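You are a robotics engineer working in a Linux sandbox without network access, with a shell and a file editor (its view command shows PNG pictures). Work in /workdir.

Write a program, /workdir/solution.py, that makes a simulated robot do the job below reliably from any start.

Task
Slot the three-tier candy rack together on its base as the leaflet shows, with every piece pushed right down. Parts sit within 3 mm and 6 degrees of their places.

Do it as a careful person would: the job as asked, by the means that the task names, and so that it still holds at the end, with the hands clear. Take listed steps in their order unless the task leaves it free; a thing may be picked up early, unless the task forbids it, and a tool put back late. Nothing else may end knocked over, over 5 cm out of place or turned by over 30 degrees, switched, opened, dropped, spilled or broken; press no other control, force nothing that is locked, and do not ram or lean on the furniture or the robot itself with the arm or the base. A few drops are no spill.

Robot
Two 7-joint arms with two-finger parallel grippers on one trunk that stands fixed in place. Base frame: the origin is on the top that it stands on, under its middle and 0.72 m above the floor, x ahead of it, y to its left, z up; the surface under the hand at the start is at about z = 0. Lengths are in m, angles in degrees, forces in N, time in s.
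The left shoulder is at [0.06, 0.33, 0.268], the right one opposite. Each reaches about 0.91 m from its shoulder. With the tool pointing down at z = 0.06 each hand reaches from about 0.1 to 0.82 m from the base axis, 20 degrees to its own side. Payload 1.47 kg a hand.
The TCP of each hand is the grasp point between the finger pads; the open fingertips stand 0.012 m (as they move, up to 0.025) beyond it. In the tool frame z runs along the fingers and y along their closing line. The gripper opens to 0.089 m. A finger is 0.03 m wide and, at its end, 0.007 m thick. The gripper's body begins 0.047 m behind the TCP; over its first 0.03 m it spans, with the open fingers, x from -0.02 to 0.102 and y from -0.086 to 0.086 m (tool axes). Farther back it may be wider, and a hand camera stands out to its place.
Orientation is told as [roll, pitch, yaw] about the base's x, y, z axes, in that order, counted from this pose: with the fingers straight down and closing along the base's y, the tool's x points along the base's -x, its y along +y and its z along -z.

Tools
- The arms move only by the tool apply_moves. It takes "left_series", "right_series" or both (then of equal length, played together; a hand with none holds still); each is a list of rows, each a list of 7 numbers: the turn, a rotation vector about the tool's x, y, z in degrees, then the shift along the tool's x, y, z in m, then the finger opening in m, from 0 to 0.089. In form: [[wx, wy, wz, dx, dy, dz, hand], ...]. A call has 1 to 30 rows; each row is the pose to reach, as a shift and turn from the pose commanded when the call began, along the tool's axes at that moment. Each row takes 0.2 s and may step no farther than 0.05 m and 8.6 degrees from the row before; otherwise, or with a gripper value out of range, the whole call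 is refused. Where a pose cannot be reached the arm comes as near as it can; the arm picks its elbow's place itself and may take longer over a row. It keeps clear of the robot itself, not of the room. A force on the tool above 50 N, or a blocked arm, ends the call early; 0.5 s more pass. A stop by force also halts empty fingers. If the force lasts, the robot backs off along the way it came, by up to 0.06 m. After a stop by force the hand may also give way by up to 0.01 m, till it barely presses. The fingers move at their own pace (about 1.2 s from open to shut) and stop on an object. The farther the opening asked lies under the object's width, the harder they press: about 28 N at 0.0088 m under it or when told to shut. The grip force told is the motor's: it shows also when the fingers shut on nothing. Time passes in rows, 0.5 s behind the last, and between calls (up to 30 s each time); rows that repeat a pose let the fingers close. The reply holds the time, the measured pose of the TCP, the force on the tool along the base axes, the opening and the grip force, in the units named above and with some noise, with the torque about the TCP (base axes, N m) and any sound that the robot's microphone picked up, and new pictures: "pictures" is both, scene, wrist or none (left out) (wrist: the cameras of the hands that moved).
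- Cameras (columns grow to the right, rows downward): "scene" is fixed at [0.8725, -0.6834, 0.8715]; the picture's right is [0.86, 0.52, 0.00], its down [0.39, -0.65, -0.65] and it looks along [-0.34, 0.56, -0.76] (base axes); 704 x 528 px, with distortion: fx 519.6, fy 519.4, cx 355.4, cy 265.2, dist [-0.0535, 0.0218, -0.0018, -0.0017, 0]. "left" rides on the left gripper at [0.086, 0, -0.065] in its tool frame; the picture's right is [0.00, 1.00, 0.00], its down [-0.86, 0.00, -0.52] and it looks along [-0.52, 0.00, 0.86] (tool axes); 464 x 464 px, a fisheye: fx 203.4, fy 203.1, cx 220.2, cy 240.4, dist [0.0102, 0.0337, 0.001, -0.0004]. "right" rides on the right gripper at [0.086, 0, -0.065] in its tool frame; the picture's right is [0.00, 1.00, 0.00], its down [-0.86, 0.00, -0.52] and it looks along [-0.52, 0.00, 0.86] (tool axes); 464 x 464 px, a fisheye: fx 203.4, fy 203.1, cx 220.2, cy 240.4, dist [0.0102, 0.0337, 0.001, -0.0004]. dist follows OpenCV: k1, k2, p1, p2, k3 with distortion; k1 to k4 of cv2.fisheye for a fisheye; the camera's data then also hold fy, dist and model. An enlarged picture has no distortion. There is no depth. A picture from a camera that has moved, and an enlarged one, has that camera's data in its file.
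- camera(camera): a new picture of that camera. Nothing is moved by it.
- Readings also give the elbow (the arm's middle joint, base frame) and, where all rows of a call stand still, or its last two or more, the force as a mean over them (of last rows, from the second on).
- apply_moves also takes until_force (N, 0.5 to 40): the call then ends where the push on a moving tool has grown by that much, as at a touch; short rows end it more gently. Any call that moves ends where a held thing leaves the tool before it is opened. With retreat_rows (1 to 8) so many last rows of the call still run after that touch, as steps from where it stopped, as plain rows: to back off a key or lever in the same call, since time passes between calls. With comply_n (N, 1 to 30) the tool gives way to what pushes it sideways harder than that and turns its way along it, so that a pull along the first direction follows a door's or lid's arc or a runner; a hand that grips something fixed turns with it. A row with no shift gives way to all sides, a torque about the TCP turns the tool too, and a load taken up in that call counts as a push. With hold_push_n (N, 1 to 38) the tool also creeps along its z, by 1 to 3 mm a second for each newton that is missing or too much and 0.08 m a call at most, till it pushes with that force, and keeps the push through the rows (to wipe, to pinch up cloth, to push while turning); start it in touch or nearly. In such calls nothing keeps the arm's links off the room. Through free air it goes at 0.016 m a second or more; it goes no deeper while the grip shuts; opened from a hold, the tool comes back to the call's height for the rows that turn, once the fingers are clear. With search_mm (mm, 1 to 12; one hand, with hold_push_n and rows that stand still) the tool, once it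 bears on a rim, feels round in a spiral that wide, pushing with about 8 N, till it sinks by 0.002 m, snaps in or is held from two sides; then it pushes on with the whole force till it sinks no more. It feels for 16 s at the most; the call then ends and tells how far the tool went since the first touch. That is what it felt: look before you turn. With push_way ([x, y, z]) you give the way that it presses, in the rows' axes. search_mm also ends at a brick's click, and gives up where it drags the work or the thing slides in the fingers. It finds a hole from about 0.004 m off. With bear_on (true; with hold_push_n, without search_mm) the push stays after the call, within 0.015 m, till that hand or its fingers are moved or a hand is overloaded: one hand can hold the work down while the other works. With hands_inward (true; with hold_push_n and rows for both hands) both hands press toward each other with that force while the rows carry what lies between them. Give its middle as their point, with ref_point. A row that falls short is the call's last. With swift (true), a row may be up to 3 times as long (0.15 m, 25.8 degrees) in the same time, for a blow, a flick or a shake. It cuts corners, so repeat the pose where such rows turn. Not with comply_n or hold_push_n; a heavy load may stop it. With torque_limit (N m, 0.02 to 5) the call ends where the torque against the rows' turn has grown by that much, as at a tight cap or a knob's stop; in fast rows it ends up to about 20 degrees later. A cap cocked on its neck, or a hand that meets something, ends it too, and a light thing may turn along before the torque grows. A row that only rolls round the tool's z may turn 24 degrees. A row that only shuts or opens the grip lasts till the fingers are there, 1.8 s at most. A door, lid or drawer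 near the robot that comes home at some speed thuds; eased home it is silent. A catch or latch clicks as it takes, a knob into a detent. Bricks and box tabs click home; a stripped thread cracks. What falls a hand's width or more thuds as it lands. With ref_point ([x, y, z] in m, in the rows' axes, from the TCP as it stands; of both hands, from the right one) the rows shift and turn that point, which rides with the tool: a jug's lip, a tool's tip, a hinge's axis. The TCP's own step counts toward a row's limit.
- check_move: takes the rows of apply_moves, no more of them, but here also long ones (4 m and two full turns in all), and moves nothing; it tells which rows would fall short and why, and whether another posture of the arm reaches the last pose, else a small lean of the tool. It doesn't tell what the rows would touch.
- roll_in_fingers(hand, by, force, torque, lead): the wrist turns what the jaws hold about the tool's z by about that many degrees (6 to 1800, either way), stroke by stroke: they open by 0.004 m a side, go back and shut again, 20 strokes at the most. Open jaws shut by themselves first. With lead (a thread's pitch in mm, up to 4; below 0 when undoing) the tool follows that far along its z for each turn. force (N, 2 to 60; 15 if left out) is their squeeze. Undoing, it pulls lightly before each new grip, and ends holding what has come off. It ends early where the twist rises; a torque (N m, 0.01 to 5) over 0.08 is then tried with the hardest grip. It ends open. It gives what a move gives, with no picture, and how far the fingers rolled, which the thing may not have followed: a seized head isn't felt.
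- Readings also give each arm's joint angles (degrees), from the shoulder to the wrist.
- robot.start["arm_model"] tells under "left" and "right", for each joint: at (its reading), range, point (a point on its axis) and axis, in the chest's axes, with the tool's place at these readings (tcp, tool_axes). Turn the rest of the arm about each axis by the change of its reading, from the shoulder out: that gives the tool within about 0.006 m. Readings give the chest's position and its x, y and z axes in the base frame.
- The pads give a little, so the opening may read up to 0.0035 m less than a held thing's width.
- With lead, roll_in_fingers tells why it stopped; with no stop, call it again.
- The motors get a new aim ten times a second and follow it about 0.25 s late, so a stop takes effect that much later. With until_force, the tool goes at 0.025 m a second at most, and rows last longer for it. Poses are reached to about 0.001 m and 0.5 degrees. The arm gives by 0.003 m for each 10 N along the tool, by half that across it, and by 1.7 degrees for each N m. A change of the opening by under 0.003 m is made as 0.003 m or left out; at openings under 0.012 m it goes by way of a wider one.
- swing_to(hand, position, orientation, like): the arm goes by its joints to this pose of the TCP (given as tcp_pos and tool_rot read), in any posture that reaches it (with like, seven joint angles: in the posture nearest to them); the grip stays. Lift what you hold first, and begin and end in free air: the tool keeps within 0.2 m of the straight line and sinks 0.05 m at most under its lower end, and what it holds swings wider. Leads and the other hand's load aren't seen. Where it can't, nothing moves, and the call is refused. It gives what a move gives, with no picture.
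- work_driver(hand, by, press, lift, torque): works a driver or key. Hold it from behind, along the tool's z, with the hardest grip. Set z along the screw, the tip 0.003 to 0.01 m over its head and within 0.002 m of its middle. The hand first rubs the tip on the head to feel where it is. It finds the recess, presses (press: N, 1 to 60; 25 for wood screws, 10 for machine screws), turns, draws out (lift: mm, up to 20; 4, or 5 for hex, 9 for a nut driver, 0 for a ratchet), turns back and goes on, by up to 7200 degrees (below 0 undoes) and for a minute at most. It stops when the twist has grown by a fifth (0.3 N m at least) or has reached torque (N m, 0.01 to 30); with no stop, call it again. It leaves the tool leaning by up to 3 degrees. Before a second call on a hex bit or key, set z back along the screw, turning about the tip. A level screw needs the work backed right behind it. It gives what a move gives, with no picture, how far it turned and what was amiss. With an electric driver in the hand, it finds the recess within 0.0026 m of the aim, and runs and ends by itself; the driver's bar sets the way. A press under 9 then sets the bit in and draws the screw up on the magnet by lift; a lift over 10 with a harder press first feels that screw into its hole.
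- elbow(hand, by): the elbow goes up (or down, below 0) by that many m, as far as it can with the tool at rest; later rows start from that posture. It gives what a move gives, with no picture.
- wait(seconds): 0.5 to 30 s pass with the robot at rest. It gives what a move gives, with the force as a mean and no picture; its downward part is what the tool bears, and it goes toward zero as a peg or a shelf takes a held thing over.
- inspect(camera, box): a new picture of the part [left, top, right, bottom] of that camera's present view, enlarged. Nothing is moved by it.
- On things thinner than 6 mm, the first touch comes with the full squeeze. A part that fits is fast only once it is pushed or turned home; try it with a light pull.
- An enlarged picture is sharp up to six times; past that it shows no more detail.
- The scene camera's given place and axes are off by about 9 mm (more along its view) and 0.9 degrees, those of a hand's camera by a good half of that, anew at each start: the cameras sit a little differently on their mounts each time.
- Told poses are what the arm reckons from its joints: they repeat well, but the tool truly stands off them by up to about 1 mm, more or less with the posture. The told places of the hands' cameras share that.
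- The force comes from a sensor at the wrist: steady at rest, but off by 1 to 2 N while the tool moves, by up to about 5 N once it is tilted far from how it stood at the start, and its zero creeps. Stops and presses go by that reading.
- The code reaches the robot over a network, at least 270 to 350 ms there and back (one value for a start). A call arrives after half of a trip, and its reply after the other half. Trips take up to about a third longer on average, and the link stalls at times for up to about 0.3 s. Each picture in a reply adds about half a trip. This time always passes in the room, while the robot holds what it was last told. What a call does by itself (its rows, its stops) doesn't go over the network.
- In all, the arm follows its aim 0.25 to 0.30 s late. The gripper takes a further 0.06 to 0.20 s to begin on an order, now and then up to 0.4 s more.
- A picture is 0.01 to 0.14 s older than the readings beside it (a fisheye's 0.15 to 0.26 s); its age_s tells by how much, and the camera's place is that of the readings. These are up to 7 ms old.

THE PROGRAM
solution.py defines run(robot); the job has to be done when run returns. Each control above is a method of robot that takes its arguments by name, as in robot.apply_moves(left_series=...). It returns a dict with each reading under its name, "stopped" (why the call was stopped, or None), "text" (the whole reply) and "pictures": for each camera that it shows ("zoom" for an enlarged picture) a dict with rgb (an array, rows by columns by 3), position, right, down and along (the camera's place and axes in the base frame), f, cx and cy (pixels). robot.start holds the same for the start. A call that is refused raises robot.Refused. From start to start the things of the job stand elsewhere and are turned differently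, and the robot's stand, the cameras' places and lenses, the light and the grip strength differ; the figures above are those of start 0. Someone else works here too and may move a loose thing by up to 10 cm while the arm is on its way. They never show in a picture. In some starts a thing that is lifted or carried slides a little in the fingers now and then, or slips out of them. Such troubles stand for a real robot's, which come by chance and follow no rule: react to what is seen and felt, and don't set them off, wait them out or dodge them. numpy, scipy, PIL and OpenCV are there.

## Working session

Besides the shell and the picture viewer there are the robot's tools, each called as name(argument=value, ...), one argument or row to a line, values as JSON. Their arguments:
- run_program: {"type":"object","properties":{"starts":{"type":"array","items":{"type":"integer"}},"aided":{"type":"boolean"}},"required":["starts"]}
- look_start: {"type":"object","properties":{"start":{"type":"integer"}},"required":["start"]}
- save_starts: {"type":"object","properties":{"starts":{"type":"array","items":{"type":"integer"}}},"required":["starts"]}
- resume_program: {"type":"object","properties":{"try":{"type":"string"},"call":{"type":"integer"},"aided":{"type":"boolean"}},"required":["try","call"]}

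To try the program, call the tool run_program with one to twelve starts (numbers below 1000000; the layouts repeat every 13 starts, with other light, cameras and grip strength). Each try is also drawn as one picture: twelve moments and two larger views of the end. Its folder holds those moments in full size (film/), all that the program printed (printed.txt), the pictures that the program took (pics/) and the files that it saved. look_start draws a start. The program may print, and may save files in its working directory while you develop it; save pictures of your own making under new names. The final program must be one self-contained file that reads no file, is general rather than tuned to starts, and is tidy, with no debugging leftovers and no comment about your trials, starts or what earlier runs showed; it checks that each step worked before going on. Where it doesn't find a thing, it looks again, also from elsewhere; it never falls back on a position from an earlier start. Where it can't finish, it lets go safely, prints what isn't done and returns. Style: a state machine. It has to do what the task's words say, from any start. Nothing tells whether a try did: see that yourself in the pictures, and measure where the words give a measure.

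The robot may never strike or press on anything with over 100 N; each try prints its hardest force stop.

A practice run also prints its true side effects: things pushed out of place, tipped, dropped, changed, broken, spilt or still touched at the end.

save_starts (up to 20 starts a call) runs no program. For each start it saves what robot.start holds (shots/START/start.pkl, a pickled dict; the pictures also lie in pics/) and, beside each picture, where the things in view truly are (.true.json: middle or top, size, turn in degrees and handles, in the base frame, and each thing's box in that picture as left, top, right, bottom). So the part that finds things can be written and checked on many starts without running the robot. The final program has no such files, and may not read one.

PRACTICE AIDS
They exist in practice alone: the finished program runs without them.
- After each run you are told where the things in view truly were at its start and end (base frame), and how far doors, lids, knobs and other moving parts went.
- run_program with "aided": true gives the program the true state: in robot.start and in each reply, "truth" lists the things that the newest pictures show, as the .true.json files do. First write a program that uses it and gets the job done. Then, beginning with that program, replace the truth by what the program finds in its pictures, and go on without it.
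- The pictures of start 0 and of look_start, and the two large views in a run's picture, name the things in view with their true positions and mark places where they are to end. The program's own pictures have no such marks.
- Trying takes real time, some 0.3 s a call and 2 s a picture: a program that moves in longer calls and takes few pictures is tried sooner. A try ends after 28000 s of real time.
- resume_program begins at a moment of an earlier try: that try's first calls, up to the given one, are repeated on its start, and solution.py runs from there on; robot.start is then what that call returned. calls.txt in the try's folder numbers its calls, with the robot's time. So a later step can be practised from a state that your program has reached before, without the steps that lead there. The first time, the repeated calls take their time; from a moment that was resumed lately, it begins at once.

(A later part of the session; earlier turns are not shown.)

```bash
cd /workdir/dev; cat p2_vision.py
```

```text
# ---------------------------------------------------------------- pictures and outline fitting

DARK_LEVEL = 0.03
STATIONS = np.linspace(0.08, 0.92, 7)


class View:
    """One picture with its lens; `told` is the camera's pose as the robot reckons it."""

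    def __init__(self, picture):
        self.data = picture
        self.image = cv2.GaussianBlur((picture["rgb"].astype(np.float32) / 255) ** 2, (0, 0), 0.6)
        self.told = np.eye(4)
        axes = np.array([picture["right"], picture["down"], picture["along"]]).T
        self.told[:3, :3] = Rotation.from_matrix(axes).as_matrix()
        self.told[:3, 3] = picture["position"]
        self.pose = self.told
        self.hiders, self.slopes = [], {}
        self.novel = self.changed = np.ones((*self.image.shape[:2], 1), np.float32)

    def project(self, points):
        """Pixels of points that are given in the camera's frame."""
        data = self.data
        x, y, z = np.moveaxis(points, -1, 0)
        if data.get("model") == "fisheye":
            k = data["dist"]
            radius = np.hypot(x, y) + 1e-12
            angle = np.minimum(np.arctan2(radius, z), 1.6)
            a2 = angle * angle
            scale = angle * (1 + a2 * (k[0] + a2 * (k[1] + a2 * (k[2] + a2 * k[3])))) / radius
            x, y = x * scale, y * scale
        else:
            z = np.maximum(z, 1e-4)
            x, y = np.clip(x / z, -3, 3), np.clip(y / z, -3, 3)
            if data.get("model") == "radial":
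                k = data["dist"]
                r2 = x * x + y * y
                gain = 1 + r2 * (k[0] + r2 * (k[1] + r2 * k[4]))
                x, y = (x * gain + 2 * k[2] * x * y + k[3] * (r2 + 2 * x * x),
                        y * gain + k[2] * (r2 + 2 * y * y) + 2 * k[3] * x * y)
        return np.stack([data["f"] * x + data["cx"], data.get("fy", data["f"]) * y + data["cy"]], -1)

    def inside(self, pixels, margin=4):
        height, width = self.image.shape[:2]
        x, y = np.moveaxis(pixels, -1, 0)
        good = (x > margin) & (y > margin) & (x < width - 1 - margin) & (y < height - 1 - margin)
        if self.data.get("model") == "fisheye":
            good &= np.hypot(x - self.data["cx"], y - self.data["cy"]) < 0.515 * width - margin
        return good

    def sample(self, pixels, image=None):
        image = self.image if image is None else image
        flat = np.asarray(pixels, np.float32).reshape(-1, 2)
        padded = np.resize(flat, (-(-len(flat) // 1024) * 1024, 2)).reshape(-1, 1024, 2)
        values = cv2.remap(image, padded, None, cv2.INTER_LINEAR, borderMode=cv2.BORDER_REPLICATE)
        return values.reshape(padded.size // 2, -1)[:len(flat)].reshape(*pixels.shape[:-1], -1)

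    def slope_field(self, blur):
        """The colour gradient's structure tensor (xx, xy, yy), spread over `blur` pixels."""
        if blur not in self.slopes:
            level = np.log(self.image + DARK_LEVEL) / 2
            gx = cv2.Sobel(level, cv2.CV_32F, 1, 0, scale=1 / 8)
            gy = cv2.Sobel(level, cv2.CV_32F, 0, 1, scale=1 / 8)
            tensor = np.dstack([(gx * gx).mean(2), (gx * gy).mean(2), (gy * gy).mean(2)])
            strength = tensor[..., :1] + tensor[..., 2:]
            self.slopes[blur] = cv2.GaussianBlur(self.novel * self.changed * tensor / (strength + 0.03 ** 2), (0, 0), blur)
        return self.slopes[blur]

    def agreement(self, pixels, ways, blur):
        """How well the picture has edges at these pixels that run these ways, from -1 to 1."""
        xx, xy, yy = np.moveaxis(self.sample(pixels, self.slope_field(blur)), -1, 0)
        wx, wy = np.moveaxis(ways, -1, 0)
        return ((xx - yy) * (wy * wy - wx * wx) - 4 * xy * wx * wy) / (wx * wx + wy * wy + 1e-12) * self.inside(pixels)

    def pixels_of(self, points):
        """Pixels of points that are given in the jig's frame."""
        return self.project(carry(inverse(self.pose), points))

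    def rays(self, pixels):
        """The lines of sight through pixels of an enlarged picture, in the camera's frame, one metre deep."""
        level = (pixels - [self.data["cx"], self.data["cy"]]) / self.data["f"]
        return np.concatenate([level, np.ones_like(level[..., :1])], -1)

    def compare(self, earlier, unknown):
        """Mark where the picture differs from an earlier one from the same place; that says nothing behind `unknown` solids."""
        rays = self.rays(np.dstack(np.indices(self.image.shape[:2])[::-1])) @ self.pose[:3, :3].T
        pixels = earlier.pixels_of(self.pose[:3, 3] + 0.4 * rays)
        new, old = (np.log(image + DARK_LEVEL) / 2 for image in (self.image, earlier.sample(pixels)))
        old += np.median(new - old, axis=(0, 1))
        near = np.ones((3, 3))
        difference = np.maximum(new - cv2.dilate(old, near), cv2.erode(old, near) - new).max(2)
        changed = (cv2.blur(np.maximum(difference, 0), (3, 3)) > 0.02).astype(np.uint8)
        for solid in unknown:
            cv2.fillConvexPoly(changed, cv2.convexHull(self.pixels_of(corners_of([solid])).astype(np.int32)), 1)
        self.changed, self.slopes = cv2.dilate(changed, np.ones((7, 7)))[..., None].astype(np.float32), {}

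    def ignore(self, things, solids):
        """Blank out the edges and the print of known things, a list of (shape, pose), for the search after unknown ones."""
        known = np.zeros(self.image.shape[:2], np.uint8)
        for shape, pose in things:
            sighting = Sighting(self, shape, lambda x: inverse(self.pose) @ pose, solids)
            sighting.choose(None)
            sighting.search(3)
            for pixel, along in zip([*sighting.pixels, *sighting.target], 2 * [*sighting.along]):
                cv2.line(known, *np.round([pixel - 2 * along, pixel + 2 * along]).astype(int).tolist(), 1, 4)
            spots = carry(pose, shape.printed)
            spots = carry(inverse(self.pose), spots[~hidden(self.pose[:3, 3], spots, solids)])
            for pixel, depth in zip(self.project(spots), spots[:, 2]):
                if depth > 0.05:
                    cv2.circle(known, np.round(pixel).astype(int).tolist(), int(0.007 / depth * self.data["f"]) + 1, 1, -1)
        self.novel, self.slopes = 1 - known[..., None].astype(np.float32), {}


def hidden(eye, points, hiders, slack=0.3 * MM):
    """Which points lie behind one of the hiders, a list of (pose, boxes), as seen from the eye."""
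    blocked = np.zeros(len(points), bool)
    for pose, boxes in hiders:
        back = inverse(pose)
        origin = carry(back, eye)
        rays = carry(back, points) - origin
        rays[np.abs(rays) < 1e-9] = 1e-9
        a = (boxes[:, None, 0] + slack - origin) / rays
        b = (boxes[:, None, 1] - slack - origin) / rays
        enter, leave = np.minimum(a, b).max(2), np.maximum(a, b).min(2)
        blocked |= ((enter < leave) & (leave > 0) & (enter < 0.995)).any(0)
    return blocked


class Sighting:
    """The edge points of a shape that one view should show, and where the picture really has them.

    `place(x)` gives the shape's pose in the camera's frame for the unknowns x.
    """

    def __init__(self, view, shape, place, others=()):
        self.view, self.shape, self.place = view, shape, place
        to_camera = inverse(view.pose)
        self.hiders = [(to_camera @ pose, boxes) for pose, boxes in list(others) + view.hiders]

    def choose(self, x):
        shape, view, pose = self.shape, self.view, self.place(x)
        points = carry(pose, shape.points)
        rays = points / np.linalg.norm(points, axis=1)[:, None]
        facing_a = -np.sum(rays * (shape.normal_a @ pose[:3, :3].T), 1)
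        facing_b = -np.sum(rays * (shape.normal_b @ pose[:3, :3].T), 1)
        pixels = view.project(points)
        along = view.project(points + MM * shape.ways @ pose[:3, :3].T) - pixels
        scale = np.linalg.norm(along, axis=1)
        good = np.where(shape.rounded, facing_a * facing_b < 0, np.maximum(facing_a, facing_b) > 0.12)
        good &= view.inside(pixels) & (scale > 0.2) & (points[:, 2] > 0.005)
        index = np.flatnonzero(good)
        index = index[~hidden(np.zeros(3), points[index], self.hiders + shape.at(pose))]
        self.index, self.points, self.pixels = index, shape.points[index], pixels[index]
        self.along = along[index] / scale[index, None]
        self.across = self.along[:, ::-1] * [1, -1]
        dark = view.project(points[index] + MM * shape.dark[index] @ pose[:3, :3].T) - self.pixels
        self.darker = np.sign(np.round(np.sum(dark * self.across, 1), 6))
        self.share = np.clip(scale[index] * 1.5, 0.3, 1)
        self.novel, self.changed = (mask[(*np.round(self.pixels[:, ::-1]).astype(int).T, 0)] for mask in (view.novel, view.changed))

    def search(self, reach):
        """Find the edge nearest to each point, up to `reach` pixels across it."""
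        count = len(self.points)
        self.weight, self.target = np.zeros(count), self.pixels
        if not count:
            return
        steps = np.arange(-reach - 1.5, reach + 1.51, 0.5)
        line = self.pixels[:, None] + steps[:, None] * self.across[:, None]
        profile = sum(self.view.sample(line + s * self.along[:, None]) for s in (-1, 0, 1)) / 3
        slope = profile[:, 2:] - profile[:, :-2]
        strength = np.where(self.darker[:, None] != 0, np.maximum(-self.darker[:, None] * slope.mean(2), 0),
                            np.sqrt((slope ** 2).mean(2)))
        before, middle, after = strength[:, :-2], strength[:, 1:-1], strength[:, 2:]
        offsets = steps[2:-2]
        contrast = middle / (profile[:, 2:-2].mean(2) + DARK_LEVEL) / 2
        merit = np.where((middle >= before) & (middle > after), np.sqrt(contrast), 0) * np.exp(-(offsets / reach) ** 2)
        rows, best = np.arange(count), merit.argmax(1)
        a, b, c = before[rows, best], middle[rows, best], after[rows, best]
        offset = offsets[best] + 0.25 * np.clip((c - a) / np.maximum(2 * b - a - c, 1e-9), -1, 1)
        self.target = self.pixels + offset[:, None] * self.across
        self.weight = (merit[rows, best] > 0) * np.clip((contrast[rows, best] - 0.008) / 0.04, 0, 1) * self.share

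    def misses(self, x):
        return np.sum((self.view.project(carry(self.place(x), self.points)) - self.target) * self.across, 1)

    def confirmed(self, x):
        return (self.changed * self.weight > 0.15 * self.share) & (np.abs(self.misses(x)) < 0.8)

    def scores(self, candidates, blur):
        """How well the picture's edges agree with the outline for each candidate of the unknowns."""
        if not len(self.points):
            return np.zeros(len(candidates))
        pick = slice(None, None, 1 + len(self.points) * len(candidates) // 500000)
        poses = np.array([self.place(x) for x in candidates])
        pixels = self.view.project(self.points[pick] @ poses[:, :3, :3].transpose(0, 2, 1) + poses[:, None, :3, 3])
        return self.view.agreement(pixels, self.along[pick], blur) @ self.share[pick] * pick.step


def fit(sightings, x, spread, reaches=(4, 2.5, 1.5, 1.5), prior=None):
    """Adjust the unknowns until the outlines lie on the picture's edges; returns them and their errors.

    `spread` tells how far each unknown may plausibly be from `prior`; those with none stay as they are.
    """
    x, spread = np.array(x, float), np.array(spread, float)
    prior = x.copy() if prior is None else np.array(prior, float)
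    free = np.flatnonzero(spread > 0)
    for reach in reaches:
        for sighting in sightings:
            sighting.choose(x)
            sighting.search(reach)
        trust = np.concatenate([s.weight for s in sightings])
        for _ in range(3):
            misses = np.concatenate([s.misses(x) for s in sightings])
            slopes = np.array([np.concatenate([s.misses(x + 0.01 * np.eye(len(x))[i]) for s in sightings]) - misses
                               for i in free]).T / 0.01
            weight = trust / (1 + (misses / (0.25 * reach)) ** 2) ** 2 / 0.7 ** 2
            normal = slopes.T @ (slopes * weight[:, None]) + np.diag(spread[free] ** -2)
            x[free] -= np.linalg.solve(normal, slopes.T @ (weight * misses) + (x - prior)[free] / spread[free] ** 2)
    errors = np.zeros(len(x))
    errors[free] = np.sqrt(np.diag(np.linalg.inv(normal)))
    return x, errors


def grid(x, spans):
    """All combinations of steps round x; `spans` maps an unknown's index to (range, step)."""
    axes = [np.arange(-round(span / step), round(span / step) + 1) * step for span, step in spans.values()]
    candidates = np.tile(np.array(x, float), (int(np.prod([len(a) for a in axes])), 1))
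    candidates[:, list(spans)] += np.stack(np.meshgrid(*axes, indexing="ij"), -1).reshape(len(candidates), -1)
    return candidates


def best_of(sightings, candidates, blur):
    total = np.zeros(len(candidates))
    for sighting in sightings:
        sighting.choose(candidates[len(candidates) // 2])
        total += sighting.scores(candidates, blur)
    return candidates[total.argmax()]


def support(sightings, x):
    """The part of the expected outline that the pictures confirm."""
    return float(sum(s.confirmed(x) @ s.share for s in sightings) / max(sum(s.share.sum() for s in sightings), 1e-9))


def plan_view(view, centre, half, cell):
    """Edge fields of the picture as laid onto the level plane through `centre`: two for lines, two for slopes."""
    steps = np.arange(-half, half + 1) * cell
    plane = np.dstack([*np.meshgrid(steps, steps), np.zeros((len(steps), len(steps)))]) + centre
    points = carry(inverse(view.pose), plane)
    pixels = view.project(points)
    seen = cv2.erode((view.inside(pixels) & (points[..., 2] > 0)).astype(np.uint8), np.ones((3, 3)))
    level = np.log(view.sample(pixels) + DARK_LEVEL) / 2
    gx, gy = (cv2.Sobel(level, cv2.CV_32F, *order, scale=1 / 8) for order in ((1, 0), (0, 1)))
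    xx, xy, yy = (gx * gx).mean(2), (gx * gy).mean(2), (gy * gy).mean(2)
    power = xx + yy + 0.015 ** 2
    root = np.sqrt(xx + yy + 0.06 ** 2)
    return [field * seen for field in ((xx - yy) / power, 2 * xy / power, gx.mean(2) / root, gy.mean(2) / root)]


def scan(view, shape, pose, reach, turns, count=4, cell=2 * MM):
    """The likeliest poses of a shape that has been shifted by up to `reach` and turned by one of `turns`."""
    rotation, centre = pose[:3, :3], pose[:3, 3]
    upward = np.maximum(shape.normal_a @ rotation[2], shape.normal_b @ rotation[2]) > 0.95
    keep = upward & (np.abs(shape.ways @ rotation[2]) < 0.2)
    points, ways, dark = (v[keep] @ rotation.T for v in (shape.points, shape.ways, shape.dark))
    radius = int(np.hypot(points[:, 0], points[:, 1]).max() / cell) + 3
    half = int(reach / cell) + radius
    levels = np.round(points[:, 2] / (4 * MM))
    fields = {level: plan_view(view, centre + EZ * points[levels == level, 2].mean(), half, cell)
              for level in np.unique(levels)}
    peaks = []
    for turn in turns:
        spin = frame(yaw=turn)[:3, :3]
        column, row = np.round((points @ spin.T)[:, :2] / cell).astype(int).T + radius
        (wx, wy), (dx, dy) = (ways @ spin.T).T[:2], (dark @ spin.T).T[:2]
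        plain = ~dark.any(1)
        weights = [plain * (wy * wy - wx * wx), plain * -2 * wx * wy, -2 * dx, -2 * dy]
        total = 0
        for level, level_fields in fields.items():
            for field, weight in zip(level_fields, weights):
                kernel = np.zeros((2 * radius + 1, 2 * radius + 1), np.float32)
                np.add.at(kernel, (row, column), weight * (levels == level))
                if kernel.any():
                    total = total + cv2.filter2D(field, -1, kernel)[radius:-radius, radius:-radius]
        total = cv2.GaussianBlur(total, (0, 0), 0.8)
        rows, columns = np.nonzero(total == cv2.dilate(total, np.ones((11, 11))))
        for i in np.argsort(-total[rows, columns])[:count]:
            peaks.append((total[rows[i], columns[i]], turn, (np.array([columns[i], rows[i]]) - half + radius) * cell))
    best = []
    for _, turn, shift in sorted(peaks, key=lambda peak: -peak[0]):
        if all(np.linalg.norm(shift - other) > 0.02 or abs(wrap(turn - other_turn)) > 15 for other_turn, other in best):
            best.append((turn, shift))
    return [frame(centre + [*shift, 0], turn) @ frame(-centre) @ pose for turn, shift in best[:count]]


class Match:
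    """A shape fitted to some views, starting from a pose.

    `spread` is in mm and degrees along the shape's own axes; `spans` asks for a grid search beforehand.
    `evidence` weighs the confirmed against the missing outline, leaving out the edges of known things.
    """

    def __init__(self, views, shape, pose, spread, others=(), spans=None, reaches=(4, 2.5, 1.5, 1.5)):
        self.sightings = [Sighting(view, shape, lambda x, view=view: inverse(view.pose) @ pose @ nudge(x), others)
                          for view in views]
        start = best_of(self.sightings, grid(np.zeros(6), spans), 1.0) if spans else np.zeros(6)
        self.change, self.errors = fit(self.sightings, start, spread, reaches)
        self.shape, self.pose = shape, pose @ nudge(self.change)
        self.seen = max(len(s.points) for s in self.sightings) / len(shape.points)
        self.support = support(self.sightings, self.change)
        self.evidence = sum((3 * s.confirmed(self.change) - 2) @ (s.share * s.novel) for s in self.sightings) / len(shape.points)
        confirmed = np.concatenate([s.confirmed(self.change)[s.darker != 0] for s in self.sightings])
        self.slots = confirmed.mean() if len(confirmed) else 0.0


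def hand_eye(views, guess):
    """The camera's mount and the base's pose that explain several views of the base, and how well they do."""
    close = views[1:-1]
    seen = [Match([view], BASE, guess, (10, 10, 15, 0.5, 0.5, 2), spans={0: (21, 3), 1: (21, 3), 2: (20, 5)}).pose
            for view in close]
    slopes = np.vstack([np.hstack([-view.pose[:3, :3], guess[:3, :3]]) for view in close])
    offsets = np.concatenate([pose[:3, 3] - guess[:3, 3] for pose in seen]) / MM
    shifts = np.linalg.solve(slopes.T @ slopes + np.diag([0.1] * 3 + [0.001] * 3), slopes.T @ offsets)
    turn = np.mean([wrap(heading(pose) - heading(guess)) for pose in seen])
    sightings = [Sighting(view, BASE, lambda x, view=view: inverse(view.pose @ nudge(x[:6])) @ guess @ nudge(x[6:]))
                 for view in views]
    x, _ = fit(sightings, np.r_[shifts[:3], 0, 0, 0, shifts[3:], 0, 0, turn],
               (6, 6, 6, 0.7, 0.7, 0.7, 15, 15, 20, 0.1, 0.1, 3), (6, 4, 2.5, 1.5, 1.5), np.zeros(12))
    return support(sightings, x), CAMERA_MOUNT @ nudge(x[:6]), guess @ nudge(x[6:])


def segments(view, longest):
    """The ends of the clearest unexplained straight edges in a picture, in brightness or in colour."""
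    red, green, blue = np.moveaxis(np.sqrt(view.image), -1, 0)
    detector = cv2.createLineSegmentDetector(quant=1.0)
    found = [detector.detect(np.clip(255 * level, 0, 255).astype(np.uint8))[0]
             for level in (green, 0.2 + 1.5 * (red - blue) / (red + blue + 0.2))]
    ends = np.vstack([np.zeros((0, 4))] + [part.reshape(-1, 4) for part in found if part is not None]).reshape(-1, 2, 2)
    spans = ends[:, 1:] - ends[:, :1]
    lengths = np.linalg.norm(spans[:, 0], axis=1)
    clarity = view.agreement(ends[:, :1] + STATIONS[:, None] * spans, spans, 1.5).mean(1)
    merit = clarity * lengths * (lengths < longest)
    return ends[np.argsort(-merit)[:min(140, np.sum(merit > 0.5))]]


def edges_in_space(views, centre, depth, longest, known):
    """Straight edges off the known solids that several undistorted views agree on, the clearest first."""
    found = []
    for view in views:
        distance = np.linalg.norm(centre - view.pose[:3, 3])
        ranges, step = np.linspace(max(0.85 * distance - depth, 0.05), distance + depth, 200, retstep=True)
        first, last = np.nonzero(np.abs(ranges - ranges[:, None]) < 0.85 * longest)
        for start, end in segments(view, longest / (0.6 * distance) * view.data["f"]):
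            line = start + np.r_[0, STATIONS, 1][:, None] * (end - start)
            points = carry(view.pose, view.rays(line)[:, None] * ranges[:, None])
            within = (points[..., 2] > (TABLE_Z - 4) * MM) & (np.linalg.norm(points - centre, axis=2) < 1.2 * depth + longest / 2)
            i, j = (index[within[0, first] & within[-1, last]] for index in (first, last))
            lengths = np.linalg.norm(points[0, i] - points[-1, j], axis=1)
            keep = (lengths < longest) & (np.abs(i - j) * step < 0.85 * lengths)
            i, j, lengths = i[keep], j[keep], lengths[keep]
            if not len(i):
                continue
            picks = np.round((1 / ((1 - STATIONS) / ranges[i, None] + STATIONS / ranges[j, None]) - ranges[0]) / step).astype(int)
            votes = []
            for other in views:
                if other is not view:
                    seen = other.pixels_of(points)
                    field = other.sample(seen, other.slope_field(1.5)) * other.inside(seen)[..., None]
                    xx, xy, yy = field[np.arange(1, len(line) - 1), picks].mean(1).T
                    wx, wy = (seen[-1, j] - seen[0, i]).T
                    votes.append(((xx - yy) * (wy * wy - wx * wx) - 4 * xy * wx * wy) / (wx * wx + wy * wy + 1e-12))
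            votes = np.sort(votes, axis=0)[:-1].mean(0)
            best = votes.argmax()
            a, b = points[0, i[best]], points[-1, j[best]]
            if distances(np.linspace(a, b, 3), known).max() > 2.5 * MM:
                found.append((votes[best] * np.sqrt(lengths[best]), a, b))
    return [edge[1:] for edge in sorted(found, key=lambda edge: -edge[0])]


def outline_scores(views, shape, poses, blur):
    """How much of the shape's outline the views show for each of many poses."""
    pick = np.flatnonzero(~shape.rounded)
    pick = pick[::1 + len(pick) // 60]
    total = 0
    for view in views:
        placed = (inverse(view.pose) @ poses).astype(np.float32)
        turn, origin = placed[:, :3, :3].transpose(0, 2, 1), placed[:, None, :3, 3]
        points = shape.points[pick].astype(np.float32) @ turn + origin
        sight = (origin @ placed[:, :3, :3])[:, 0]
        facing = [sight @ normals[pick].T + np.sum(shape.points[pick] * normals[pick], 1) < 0
                  for normals in (shape.normal_a, shape.normal_b)]
        pixels = view.project(points)
        ways = view.project(points + (MM * shape.ways[pick]).astype(np.float32) @ turn) - pixels
        total = total + np.sum(view.agreement(pixels, ways, blur) * (facing[0] | facing[1]), 1)
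    return total


def likely_poses(views, shape, centre, depth, known, count=28):
    """Poses of a shape anyhow in space: each clear edge is tried as each of its long edges, rolled all round."""
    rolls = np.array([frame(yaw=angle) for angle in range(0, 360, 5)])
    hint = np.array([0.31, 0.57, 0.76])
    ranked = []
    for a, b in edges_in_space(views, centre, depth, shape.lines[0][0] + 0.015, known)[:60]:
        poses = np.vstack([pointing(seen, b - a, hint) @ rolls @ inverse(pointing(own, q - p, hint))
                           for length, *ends in shape.lines if length + 0.015 > np.linalg.norm(b - a)
                           for p, q in (ends, ends[::-1]) for seen, own in ((a, p), (b, q))])
        poses = poses[(poses[:, 2, :3] @ shape.points[::20].T).min(1) + poses[:, 2, 3] > (TABLE_Z - 8) * MM]
        if len(poses):
            ranked += list(poses[np.argsort(-outline_scores(views, shape, poses, 3.0))[:5]])
    if not ranked:
        return []
    poses, middle, dice = np.array(ranked), frame(shape.middle), np.random.default_rng(0)
    for blur, size in ((3.0, 2.0), (3.0, 1.5), (1.5, 1.0), (1.5, 0.7)):
        steps = dice.normal(size=(40, 6)) * np.repeat([size, size * MM / shape.radius / DEG], 3)
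        trials = poses[:, None] @ np.array([middle @ nudge(step) @ inverse(middle) for step in [np.zeros(6), *steps]])
        scores = outline_scores(views, shape, trials.reshape(-1, 4, 4), blur).reshape(len(poses), -1)
        poses = trials[np.arange(len(poses)), scores.argmax(1)]
    best = []
    for pose in poses[np.argsort(-scores.max(1))]:
        if (len(best) < count and np.mean(distances(carry(pose, shape.points[::8]), known) < MM) < 0.55
                and all(misfit(shape, pose, other) > 2 * MM for other in best)):
            best.append(pose)
    return best


def misfit(shape, a, b):
    """The mean distance between the shape's outlines at two poses, whichever way round it lies."""
    return cKDTree(carry(a, shape.points)).query(carry(b, shape.points[::4]))[0].mean()
```

```bash
cd /workdir/dev; cat p3_arm.py p4_kit.py
```

```text
# ---------------------------------------------------------------- cameras and arms

class Trouble(Exception):
    """Something that the present step cannot put right."""


def enlarge(robot, camera, view, points, widest=1.0):
    """A new, enlarged picture round some points, from the camera that took `view` and has not moved since."""
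    pixels = view.pixels_of(points)
    size = np.array(view.image.shape[1::-1])
    half = size / 2 * np.clip(((np.ptp(pixels, axis=0) + 12) / size).max(), 1 / 6, widest)
    middle = np.clip((pixels.min(0) + pixels.max(0)) / 2, half, size - half)
    reply = robot.inspect(camera=camera, box=[int(v) for v in (*middle - half, *middle + half)])
    close = View(reply["pictures"]["zoom"])
    turn = inverse(view.told) @ close.told
    turn[:3, 3] = 0
    close.pose, close.hiders = view.pose @ turn, list(view.hiders)
    return close


class Kinematics:
    """One arm's chain, to choose postures with the elbow up and the joints well inside their ranges.

    `rest` is the frame at its shoulder along whose x it parks; `body` holds its own column and the other, parked arm.
    """

    FREE_JOINTS = [0, 1, 3, 4, 5, 6]
    LOWEST, HIGHEST = (-165, -50, -1, 30, -150, -80, -165), (165, 100, 1, 177, 150, 170, 165)
    FOREARM = boxes_of(((-60, 60), (-50, 50), (-50, 340)))
    COLUMN = boxes_of(((-50, 50), (-50, 50), (-270, 0)))
    PARKED = boxes_of(((-110, 70), (-70, 70), (-270, 350)), ((0, 450), (-70, 70), (230, 450)), ((280, 450), (-90, 90), (40, 450)))

    def __init__(self, start, hand, origin):
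        model = start["arm_model"][hand]
        chest = np.eye(4)
        chest[:3, :3], chest[:3, 3] = np.transpose(start["chest axes"]), start["chest position"]
        chest = inverse(origin) @ chest
        self.ahead = heading(chest)
        self.zero = np.array(model["at"], float)
        self.points = carry(chest, model["point"])
        self.axes = np.array([unit(chest[:3, :3] @ axis) for axis in model["axis"]])
        self.tip = frame(carry(chest, model["tcp"]))
        self.tip[:3, :3] = Rotation.from_matrix(chest[:3, :3] @ np.transpose(model["tool_axes"])).as_matrix()
        self.shoulder = self.points[0]
        self.sense = np.sign(self.axes[0, 2])
        rests = {side: frame(carry(chest, start["arm_model"][side]["point"][0]), self.ahead + turn)
                 for side, turn in (("left", 35), ("right", -35))}
        self.rest = rests.pop(hand)
        self.body = [(self.rest, self.COLUMN), (*rests.values(), self.PARKED)]

    def forward(self, joints):
        pose, points, axes = np.eye(4), [], []
        for point, axis, angle in zip(self.points, self.axes, joints - self.zero):
            points.append(carry(pose, point))
            axes.append(pose[:3, :3] @ axis)
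            turn = nudge([0, 0, 0, *axis * angle])
            turn[:3, 3] = point - turn[:3, :3] @ point
            pose = pose @ turn
        return pose @ self.tip, np.array(points), np.array(axes)

    def bearing(self, position):
        return np.degrees(np.arctan2(*(position - self.shoulder)[1::-1]))

    def solve(self, target, near=None):
        """Joint angles for a tool pose, continuing from `near` if given; None if it is out of reach."""
        bearing = self.bearing(target[:3, 3])
        first, last = self.sense * wrap(bearing - self.ahead), self.sense * wrap(bearing - heading(target))
        joints = np.array([first, 10, 0, 110, 0, 60, last] if near is None else near, float)
        for _ in range(40):
            pose, points, axes = self.forward(joints)
            turn = Rotation.from_matrix(target[:3, :3] @ pose[:3, :3].T).as_rotvec()
            miss = np.r_[target[:3, 3] - pose[:3, 3], 0.3 * turn]
            if np.linalg.norm(miss) < 1e-4:
                return joints if near is not None else wrap(joints)
            slopes = np.vstack([np.cross(axes, pose[:3, 3] - points).T, 0.3 * axes.T])[:, self.FREE_JOINTS]
            step = np.linalg.solve(slopes.T @ slopes + 1e-5 * np.eye(6), slopes.T @ miss)
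            joints[self.FREE_JOINTS] += np.degrees(step * min(1, 0.4 / np.abs(step).max()))
        return None

    def strain(self, poses, obstacles=()):
        """How awkward a run of tool poses is; infinite where the arm cannot follow it or meets something."""
        joints, worst = None, 0.0
        for pose in poses:
            joints = self.solve(pose, joints)
            if joints is None or np.any(joints != np.clip(joints, self.LOWEST, self.HIGHEST)):
                return np.inf
            _, points, axes = self.forward(joints)
            backwards = axes[4] * np.sign(axes[4] @ (points[3] - points[5]))
            forearm = [(pointing(points[5], backwards, axes[5]), self.FOREARM)]
            if clearance(forearm, obstacles) < 0.005 or clearance(forearm + hand_solids(pose, 0.03), self.body) < 0.02:
                return np.inf
            excess = np.array([abs(joints[6]) - 135, joints[3] - 170, 55 - joints[3]])
            worst = max(worst, np.sum(np.maximum(excess / 10, 0) ** 2))
        return worst


class Arm:
    """One arm: its readings, the pose last commanded (`aim`), its camera's mount and what it holds.

    Poses are given in the jig's frame; `origin` is where this arm reckons that frame to be. `exit` is the
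    pose through which the hand has to leave the place where it is before it may go straight up. `sight` is
    its camera's last view, as long as it has not moved since.
    """

    def __init__(self, robot, hand):
        self.robot, self.hand = robot, hand
        self.origin, self.mount = np.eye(4), CAMERA_MOUNT
        self.chain = Kinematics(robot.start, hand, self.origin)
        self.read(robot.start)
        self.aim, self.opening = self.pose, min(self.gap, 0.089)
        self.calibrated = self.parked = False
        self.exit = self.sight = self.shape = self.grip = None
        self.slip = np.zeros(6)

    def rebase(self, jig):
        """Go on in the frame that has this pose in the present one."""
        self.origin = self.origin @ jig
        self.aim, self.pose = inverse(jig) @ self.aim, inverse(jig) @ self.pose
        self.exit, self.sight = None if self.exit is None else inverse(jig) @ self.exit, None
        self.chain = Kinematics(self.robot.start, self.hand, self.origin)

    def read(self, reply):
        roll, pitch, yaw = reply[self.hand + "_tool_rot"]
        self.pose = inverse(self.origin) @ frame(reply[self.hand + "_tcp_pos"], yaw, pitch, roll) @ POINTING_DOWN
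        self.force = reply[self.hand + "_force"] @ self.origin[:3, :3]
        self.gap, self.squeeze = reply[self.hand + "_finger_gap"], reply[self.hand + "_gripper_force"]
        self.stopped = reply.get("stopped")
        self.reply = reply

    def pinches(self):
        return self.gap > 0.8 * MM and self.squeeze > 8

    def feels(self, grip):
        return self.pinches() and -4.2 * MM < self.gap - grip.width < 3 * MM

    def check_load(self):
        if self.grip and not self.feels(self.grip):
            raise Trouble("it slipped out of the fingers")

    def set_fingers(self, opening):
        self.opening = opening
        for _ in range(2):
            self.read(self.robot.apply_moves(**{self.hand + "_series": [[0.0] * 6 + [float(opening)]]}, pictures="none"))
            if not self.stopped:
                break
            self.aim = self.pose

    def take(self, shape, grip, pose):
        """Shut the fingers on a piece that has this pose; tells whether they hold it."""
        self.set_fingers(max(0.0, grip.width - 0.015))
        if self.feels(grip):
            self.shape, self.grip = shape, grip
            self.slip = as_nudge(inverse(self.pose) @ pose @ grip.pose) * [1, 0, 1, 0, 1, 0]
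        return self.grip is not None

    def let_go(self, margin):
        opening, self.grip = min(self.grip.width + 2 * margin, self.grip.opening), None
        self.set_fingers(opening)
        self.aim = self.pose

    @property
    def hold(self):
        """The held piece's pose in the tool's frame."""
        return nudge(self.slip) @ inverse(self.grip.pose)

    def move(self, *legs, opening=None, look=False, **guards):
        """Go through legs of (pose, metres a row). With `look`, come to rest and return the camera's view."""
        self.parked, self.sight = False, None
        self.opening = self.opening if opening is None else opening
        poses = [self.aim]
        for pose, step in legs:
            start, change = poses[-1], as_nudge(inverse(poses[-1]) @ pose)
            count = int(np.ceil(max(np.linalg.norm(change[:3]) * MM / step, np.linalg.norm(change[3:]) / 8, 0.01)))
            poses += [between(start, pose, (k + 1) / count) for k in range(count)]
        poses = poses[1:] + poses[-1:] * (2 * look if legs else 1)
        while poses:
            part, poses = poses[:30], poses[30:]
            changes = [as_nudge(inverse(self.aim) @ pose) for pose in part]
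            rows = [[*map(float, c[3:]), *map(float, c[:3] * MM), float(self.opening)] for c in changes]
            resting = look and not poses
            self.read(self.robot.apply_moves(**{self.hand + "_series": rows}, **guards,
                                             pictures="wrist" if resting else "none"))
            miss = np.abs(as_nudge(inverse(part[-1]) @ self.pose) * [1, 1, 1, 2, 2, 2]).max()
            self.aim = self.pose if self.stopped or "comply_n" in guards or miss > (2 if resting else 6) else part[-1]
            self.check_load()
            if (self.stopped or miss > 12) and not guards:
                raise Trouble(f"the {self.hand} arm cannot follow its path")
            if self.stopped:
                return self.move(look=True) if look else None
        self.sight = self.view(self.reply["pictures"][self.hand]) if look else None
        return self.sight

    def swing(self, pose):
        """Go to a pose by the joints, into a posture with the elbow up; failing that, in a straight line."""
        joints = self.chain.solve(pose)
        if joints is None:
            raise Trouble(f"a pose is out of the {self.hand} arm's reach")
        told = self.origin @ pose @ POINTING_DOWN
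        angles = Rotation.from_matrix(told[:3, :3]).as_euler("xyz", degrees=True)
        self.parked, self.sight = False, None
        try:
            self.read(self.robot.swing_to(hand=self.hand, position=told[:3, 3].tolist(),
                                          orientation=angles.tolist(), like=joints.tolist()))
        except self.robot.Refused:
            self.move((pose, 0.03))
        self.aim = self.pose if self.stopped else pose
        self.check_load()
        if self.stopped:
            raise Trouble(f"the {self.hand} arm met something on its way")

    def within_reach(self, pose):
        """The pose, drawn towards the shoulder as far as the arm needs."""
        inward = unit((self.chain.shoulder - pose[:3, 3]) * [1, 1, 0])
        for distance in np.arange(0, 0.2, 0.01):
            candidate = moved(pose, *inward * distance)
            joints = self.chain.solve(candidate)
            if joints is not None and joints[3] > 38:
                return candidate
        return pose

    def view(self, picture):
        """The hand camera's picture, placed by the tool's pose and the calibrated mount."""
        view = View(picture)
        view.tool = inverse(self.origin) @ view.told @ inverse(CAMERA_MOUNT)
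        view.tool[:3, 3] = self.pose[:3, 3]
        view.pose = view.tool @ self.mount
        view.hiders = [(pose, boxes[1:]) for pose, boxes in hand_solids(view.tool, self.gap)]
        return view

    def solids(self, pose):
        """The hand and what it holds, with the tool at this pose."""
        return hand_solids(pose, self.gap) + (self.shape.at(pose @ self.hold) if self.grip else [])

    def lookout(self, eye, target, stances):
        """The tool's pose that puts the camera near `eye` with `target` in plain sight beside the fingers, if any."""
        outward = frame(yaw=self.chain.bearing(eye))[:3, 0]
        for inward, (turn, lean) in stances:
            place = eye - inward * outward
            pose = pointing(place, target - place, outward) @ frame(yaw=turn, pitch=8, roll=lean) @ frame(-CAMERA_MOUNT[:3, 3])
            if self.chain.strain([pose]) < 5:
                return pose
        return None


# ---------------------------------------------------------------- the kit and how it is gripped (mm)

TOLERANCE = (2.5, 2.5, 2.5, 4.5, 4.5, 4.5)


def tightness(gap):
    """The cost of passing something at this distance."""
    return np.inf if gap < 0.2 * MM else 3 * max(0.0, 1 - gap / (3 * MM))


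class Grip:
    """A way to hold a piece; `pose` is the tool's and `ways` are the directions to come in by, in the piece's frame.

    A final grip can set the piece into the rack. A flush one ends at the far face of a piece that lies flat.
    """

    def __init__(self, pose, ways, width, margin, cost, final, flush):
        self.pose, self.ways, self.cost, self.final, self.flush = pose, ways, cost, final, flush
        self.width, self.opening = width * MM, (width + 2 * margin) * MM


def grips(width, closing, places, cost=0.0, tilts=(0,), margin=8.0, final=False, flush=False):
    """Grips with the camera to either side; a place is where the fingertips come and the way they point."""
    made = []
    for (tips, along), tilt, side in itertools.product(places, sorted({*tilts, *-np.array(tilts)}), (1, -1)):
        way = nudge([0, 0, 0, *closing * tilt])[:3, :3] @ along
        pose = pointing((np.array(tips) - along * 14 * abs(np.sin(tilt * DEG))) * MM, way, np.cross(side * closing, way))
        made.append(Grip(advanced(pose, -fingertip(width * MM)), [along, way][:1 + (tilt != 0)], width, margin,
                         cost + abs(tilt) / 10 + abs(tips[0]) / 40, final, flush))
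    return made


def edge_grips(width, closing, thickness, places, cost=0.0, margin=7.0):
    """Grips across an upright board's edges, from either face."""
    return grips(width, closing, [((x, side * (thickness / 2 - 0.5), z), side * EY) for x, z in places for side in (1, -1)],
                 cost, tilts=(0, 22), margin=margin, flush=True)


def side_grips():
    tiers = list(zip(TIER_X, TIER_Z))
    return (grips(9, EY, [((x, 0, z - 14), -EZ) for x, z in tiers], tilts=(0, 20), final=True)
            + grips(9, EY, [((8, 0, 22), EZ), ((-86, 0, 50), EX), ((88, 0, 20), -EX)], tilts=(0, 20, 40))
            + edge_grips(30, EX, 9, [(x, z + 17.5) for x, z in tiers], margin=4)
            + edge_grips(30, EX, 9, [(x, -17.5) for x in FEET_X], cost=2))


def shelf_grips():
    def across(depth, **options):
        return grips(55, EY, [((x, 0, -depth), -EZ) for x in (0, -45, 45, -80, 80)], tilts=(0, 10, 20), final=True, **options)

    faces = [((x, side * 8, -4.5), -side * EY) for x in (-60, 0, 60) for side in (1, -1)]
    faces += [((side * 100, 0, -4.5), -side * EX) for side in (1, -1)]
    return (across(16) + across(8.5, cost=1, flush=True) + across(8.5, cost=2, flush=True, margin=3)
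            + grips(SHELF_THICKNESS, EZ, faces, tilts=(0, 30)))


def panel_grips(height, depth):
    faces = [((x, 0, 22), EZ) for x in (-60, 0, 60)]
    faces += [((side * 98, 0, z), -side * EX) for side in (1, -1) for z in (height - 25, 26)]
    across = edge_grips(height, EZ, 6, [(x, height / 2) for x in range(-75, 76, 25)]) if height < 80 else []
    return (grips(6, EY, [((x, 0, height - depth), -EZ) for x in (0, -45, 45)], tilts=(0, 20), final=True)
            + grips(6, EY, faces, tilts=(0, 20, 40)) + across
            + edge_grips(15, EX, 6, [(-112.5, -5.5), (112.5, -5.5)], cost=3, margin=1.2))


def divider_grips():
    made = grips(6, EY, [((x, 0, 6), -EZ) for x in (0, -10, 10)], tilts=(0, 15, 30, 45), final=True)
    made += grips(6, EY, [((0, 0, 3), EZ), ((-13, 0, 12), EX), ((13, 0, 12), -EX)], tilts=(0, 30))
    for margin, cost in ((7, 0), (2.5, 1)):
        made += edge_grips(52, EX, 6, [(0, 9)], cost, margin) + edge_grips(52, EX, 6, [(0, -2), (0, 20)], cost + 1, margin)
        made += edge_grips(26, EZ, 6, [(-29.5, 13), (29.5, 13)], cost + 2, margin)
        made += edge_grips(34, EZ, 6, [(x, 9) for x in (0, -10, 10)], cost, margin)
    return made


def leaflet_grips():
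    places = [((x, 0, 130), -EZ) for x in (0, -80, 80, -160, 160)]
    places += [((side * 188, 0, z), -side * EX) for side in (1, -1) for z in (0, 60, 120)]
    return grips(LEAFLET_THICKNESS, EY, places, tilts=(0, 20, 40), margin=10, final=True)


class Kind:
    """Where the jig keeps one kind of piece, how it can be gripped and how deep it goes into its slots."""

    def __init__(self, stock, ways, entry, reversible=True):
        self.stock, self.grips, self.entry, self.reversible = stock, ways, entry * MM, reversible

    @functools.cache
    def partners(self, grip):
        """The final grips with which the other hand can take over a piece held with this one, and at what cost."""
        giver = [solid for back, gap in ((0, grip.width), (0, grip.opening), (0.03, grip.opening))
                 for solid in hand_solids(advanced(grip.pose, -back), gap)]
        gaps = {other: min(clearance(hand_solids(advanced(other.pose, -back), other.opening), giver) for back in (0, 0.025))
                for other in self.grips if other.final and not other.flush}
        return {other: other.cost + tightness(gap / 5) for other, gap in gaps.items() if gap > 3.5 * MM}


class Piece:
    """A piece of the rack: where it belongs and where it was last seen, both in the jig's frame.

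    `passes` tells of an edge that it has to pass closely on its way down: that edge's height, and how far
    the piece is held towards the front above and below it.
    """

    def __init__(self, name, kind, shape, goal, passes=None):
        self.name, self.kind, self.shape, self.goal = name, kind, shape, goal
        self.passes = None if passes is None else np.array(passes) * MM
        self.pose = None
        self.done = self.loose = self.lost = False
        self.spurned = collections.Counter()

    def solids(self):
        return self.shape.at(self.pose)

    def middle(self):
        return carry(self.pose, self.shape.middle)

    def found_at(self, pose):
        """Note where a lost piece has turned up; a shelf is the same either side up."""
        if self.shape in (SHELF, TOP_SHELF) and pose[2, 2] < 0:
            pose = pose @ frame((0, 0, -SHELF_THICKNESS * MM), roll=180)
        self.pose, self.lost, self.loose = pose, False, True

    def goals(self):
        return (self.goal, self.goal @ HALF_TURN)[:1 + self.kind.reversible]

    def settle(self):
        """Tick the piece off if it has just been seen in its place; tells whether that is so."""
        def error(goal):
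            middle = frame(self.shape.middle)
            return np.abs(as_nudge(inverse(goal @ middle) @ self.pose @ middle) / TOLERANCE).max()

        goal = min(self.goals(), key=error)
        was_done, self.done = self.done, not self.lost and error(goal) < 1
        self.loose = not self.done and (self.loose or was_done)
        if self.done:
            self.pose = self.goal = goal
        return self.done


def kit():
    """The pieces in the leaflet's order."""
    sides = Kind([spot(x, -300, -1, -90) for x in (-130, -78)], side_grips(), FOOT_DEPTH, reversible=False)
    shelves = Kind([spot(x, 300, 4, 90) for x in (-49, 36, 121)], shelf_grips(), TAB_HEIGHT)
    lips = Kind([spot(x, -300, BOARD_Z, 90) for x in (130, 78, 26)], panel_grips(LIP_HEIGHT, 13), NOTCH_DEPTH)
    header = Kind([spot(-26, -300, BOARD_Z, 90)], panel_grips(HEADER_HEIGHT, 28), NOTCH_DEPTH)
    dividers = Kind([spot(-130, 208 + 46 * k, -5) for k in range(5)], divider_grips(), DIVIDER_TAB)
    tops = [z + SHELF_THICKNESS for z in TIER_Z]
    panels = [spot(x, 0, z - NOTCH_DEPTH, 90) for x, z in zip(NOTCH_X, NOTCH_Z)]
    backs = [z - NOTCH_DEPTH + height for z, height in zip(NOTCH_Z[1:], (LIP_HEIGHT, LIP_HEIGHT, HEADER_HEIGHT))]
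    lanes = [(0, -LANE_Y), (0, LANE_Y), (1, -LANE_Y), (1, LANE_Y), (2, 0)]
    pieces = [Piece(name, sides, SIDE, spot(0, y, 0)) for name, y in (("left side", SIDE_Y), ("right side", -SIDE_Y))]
    pieces += [Piece(f"shelf {k + 1}", shelves, shape, spot(TIER_X[k], 0, tops[k], 90))
               for k, shape in enumerate((SHELF, SHELF, TOP_SHELF))]
    pieces += [Piece(f"lip {k + 1}", lips, LIP, panels[k], (tops[k], 2, -1)) for k in range(3)]
    pieces += [Piece("header", header, HEADER, panels[3], (tops[2], -2, 1))]
    pieces += [Piece(f"divider {k + 1}", dividers, DIVIDER, spot(TIER_X[tier], y, tops[tier]), (backs[tier], 3, 0))
               for k, (tier, y) in enumerate(lanes)]
    for kind in (sides, shelves, lips, header, dividers):
        for piece, pose in zip([p for p in pieces if p.kind is kind], kind.stock):
            piece.pose = pose
    return pieces
```

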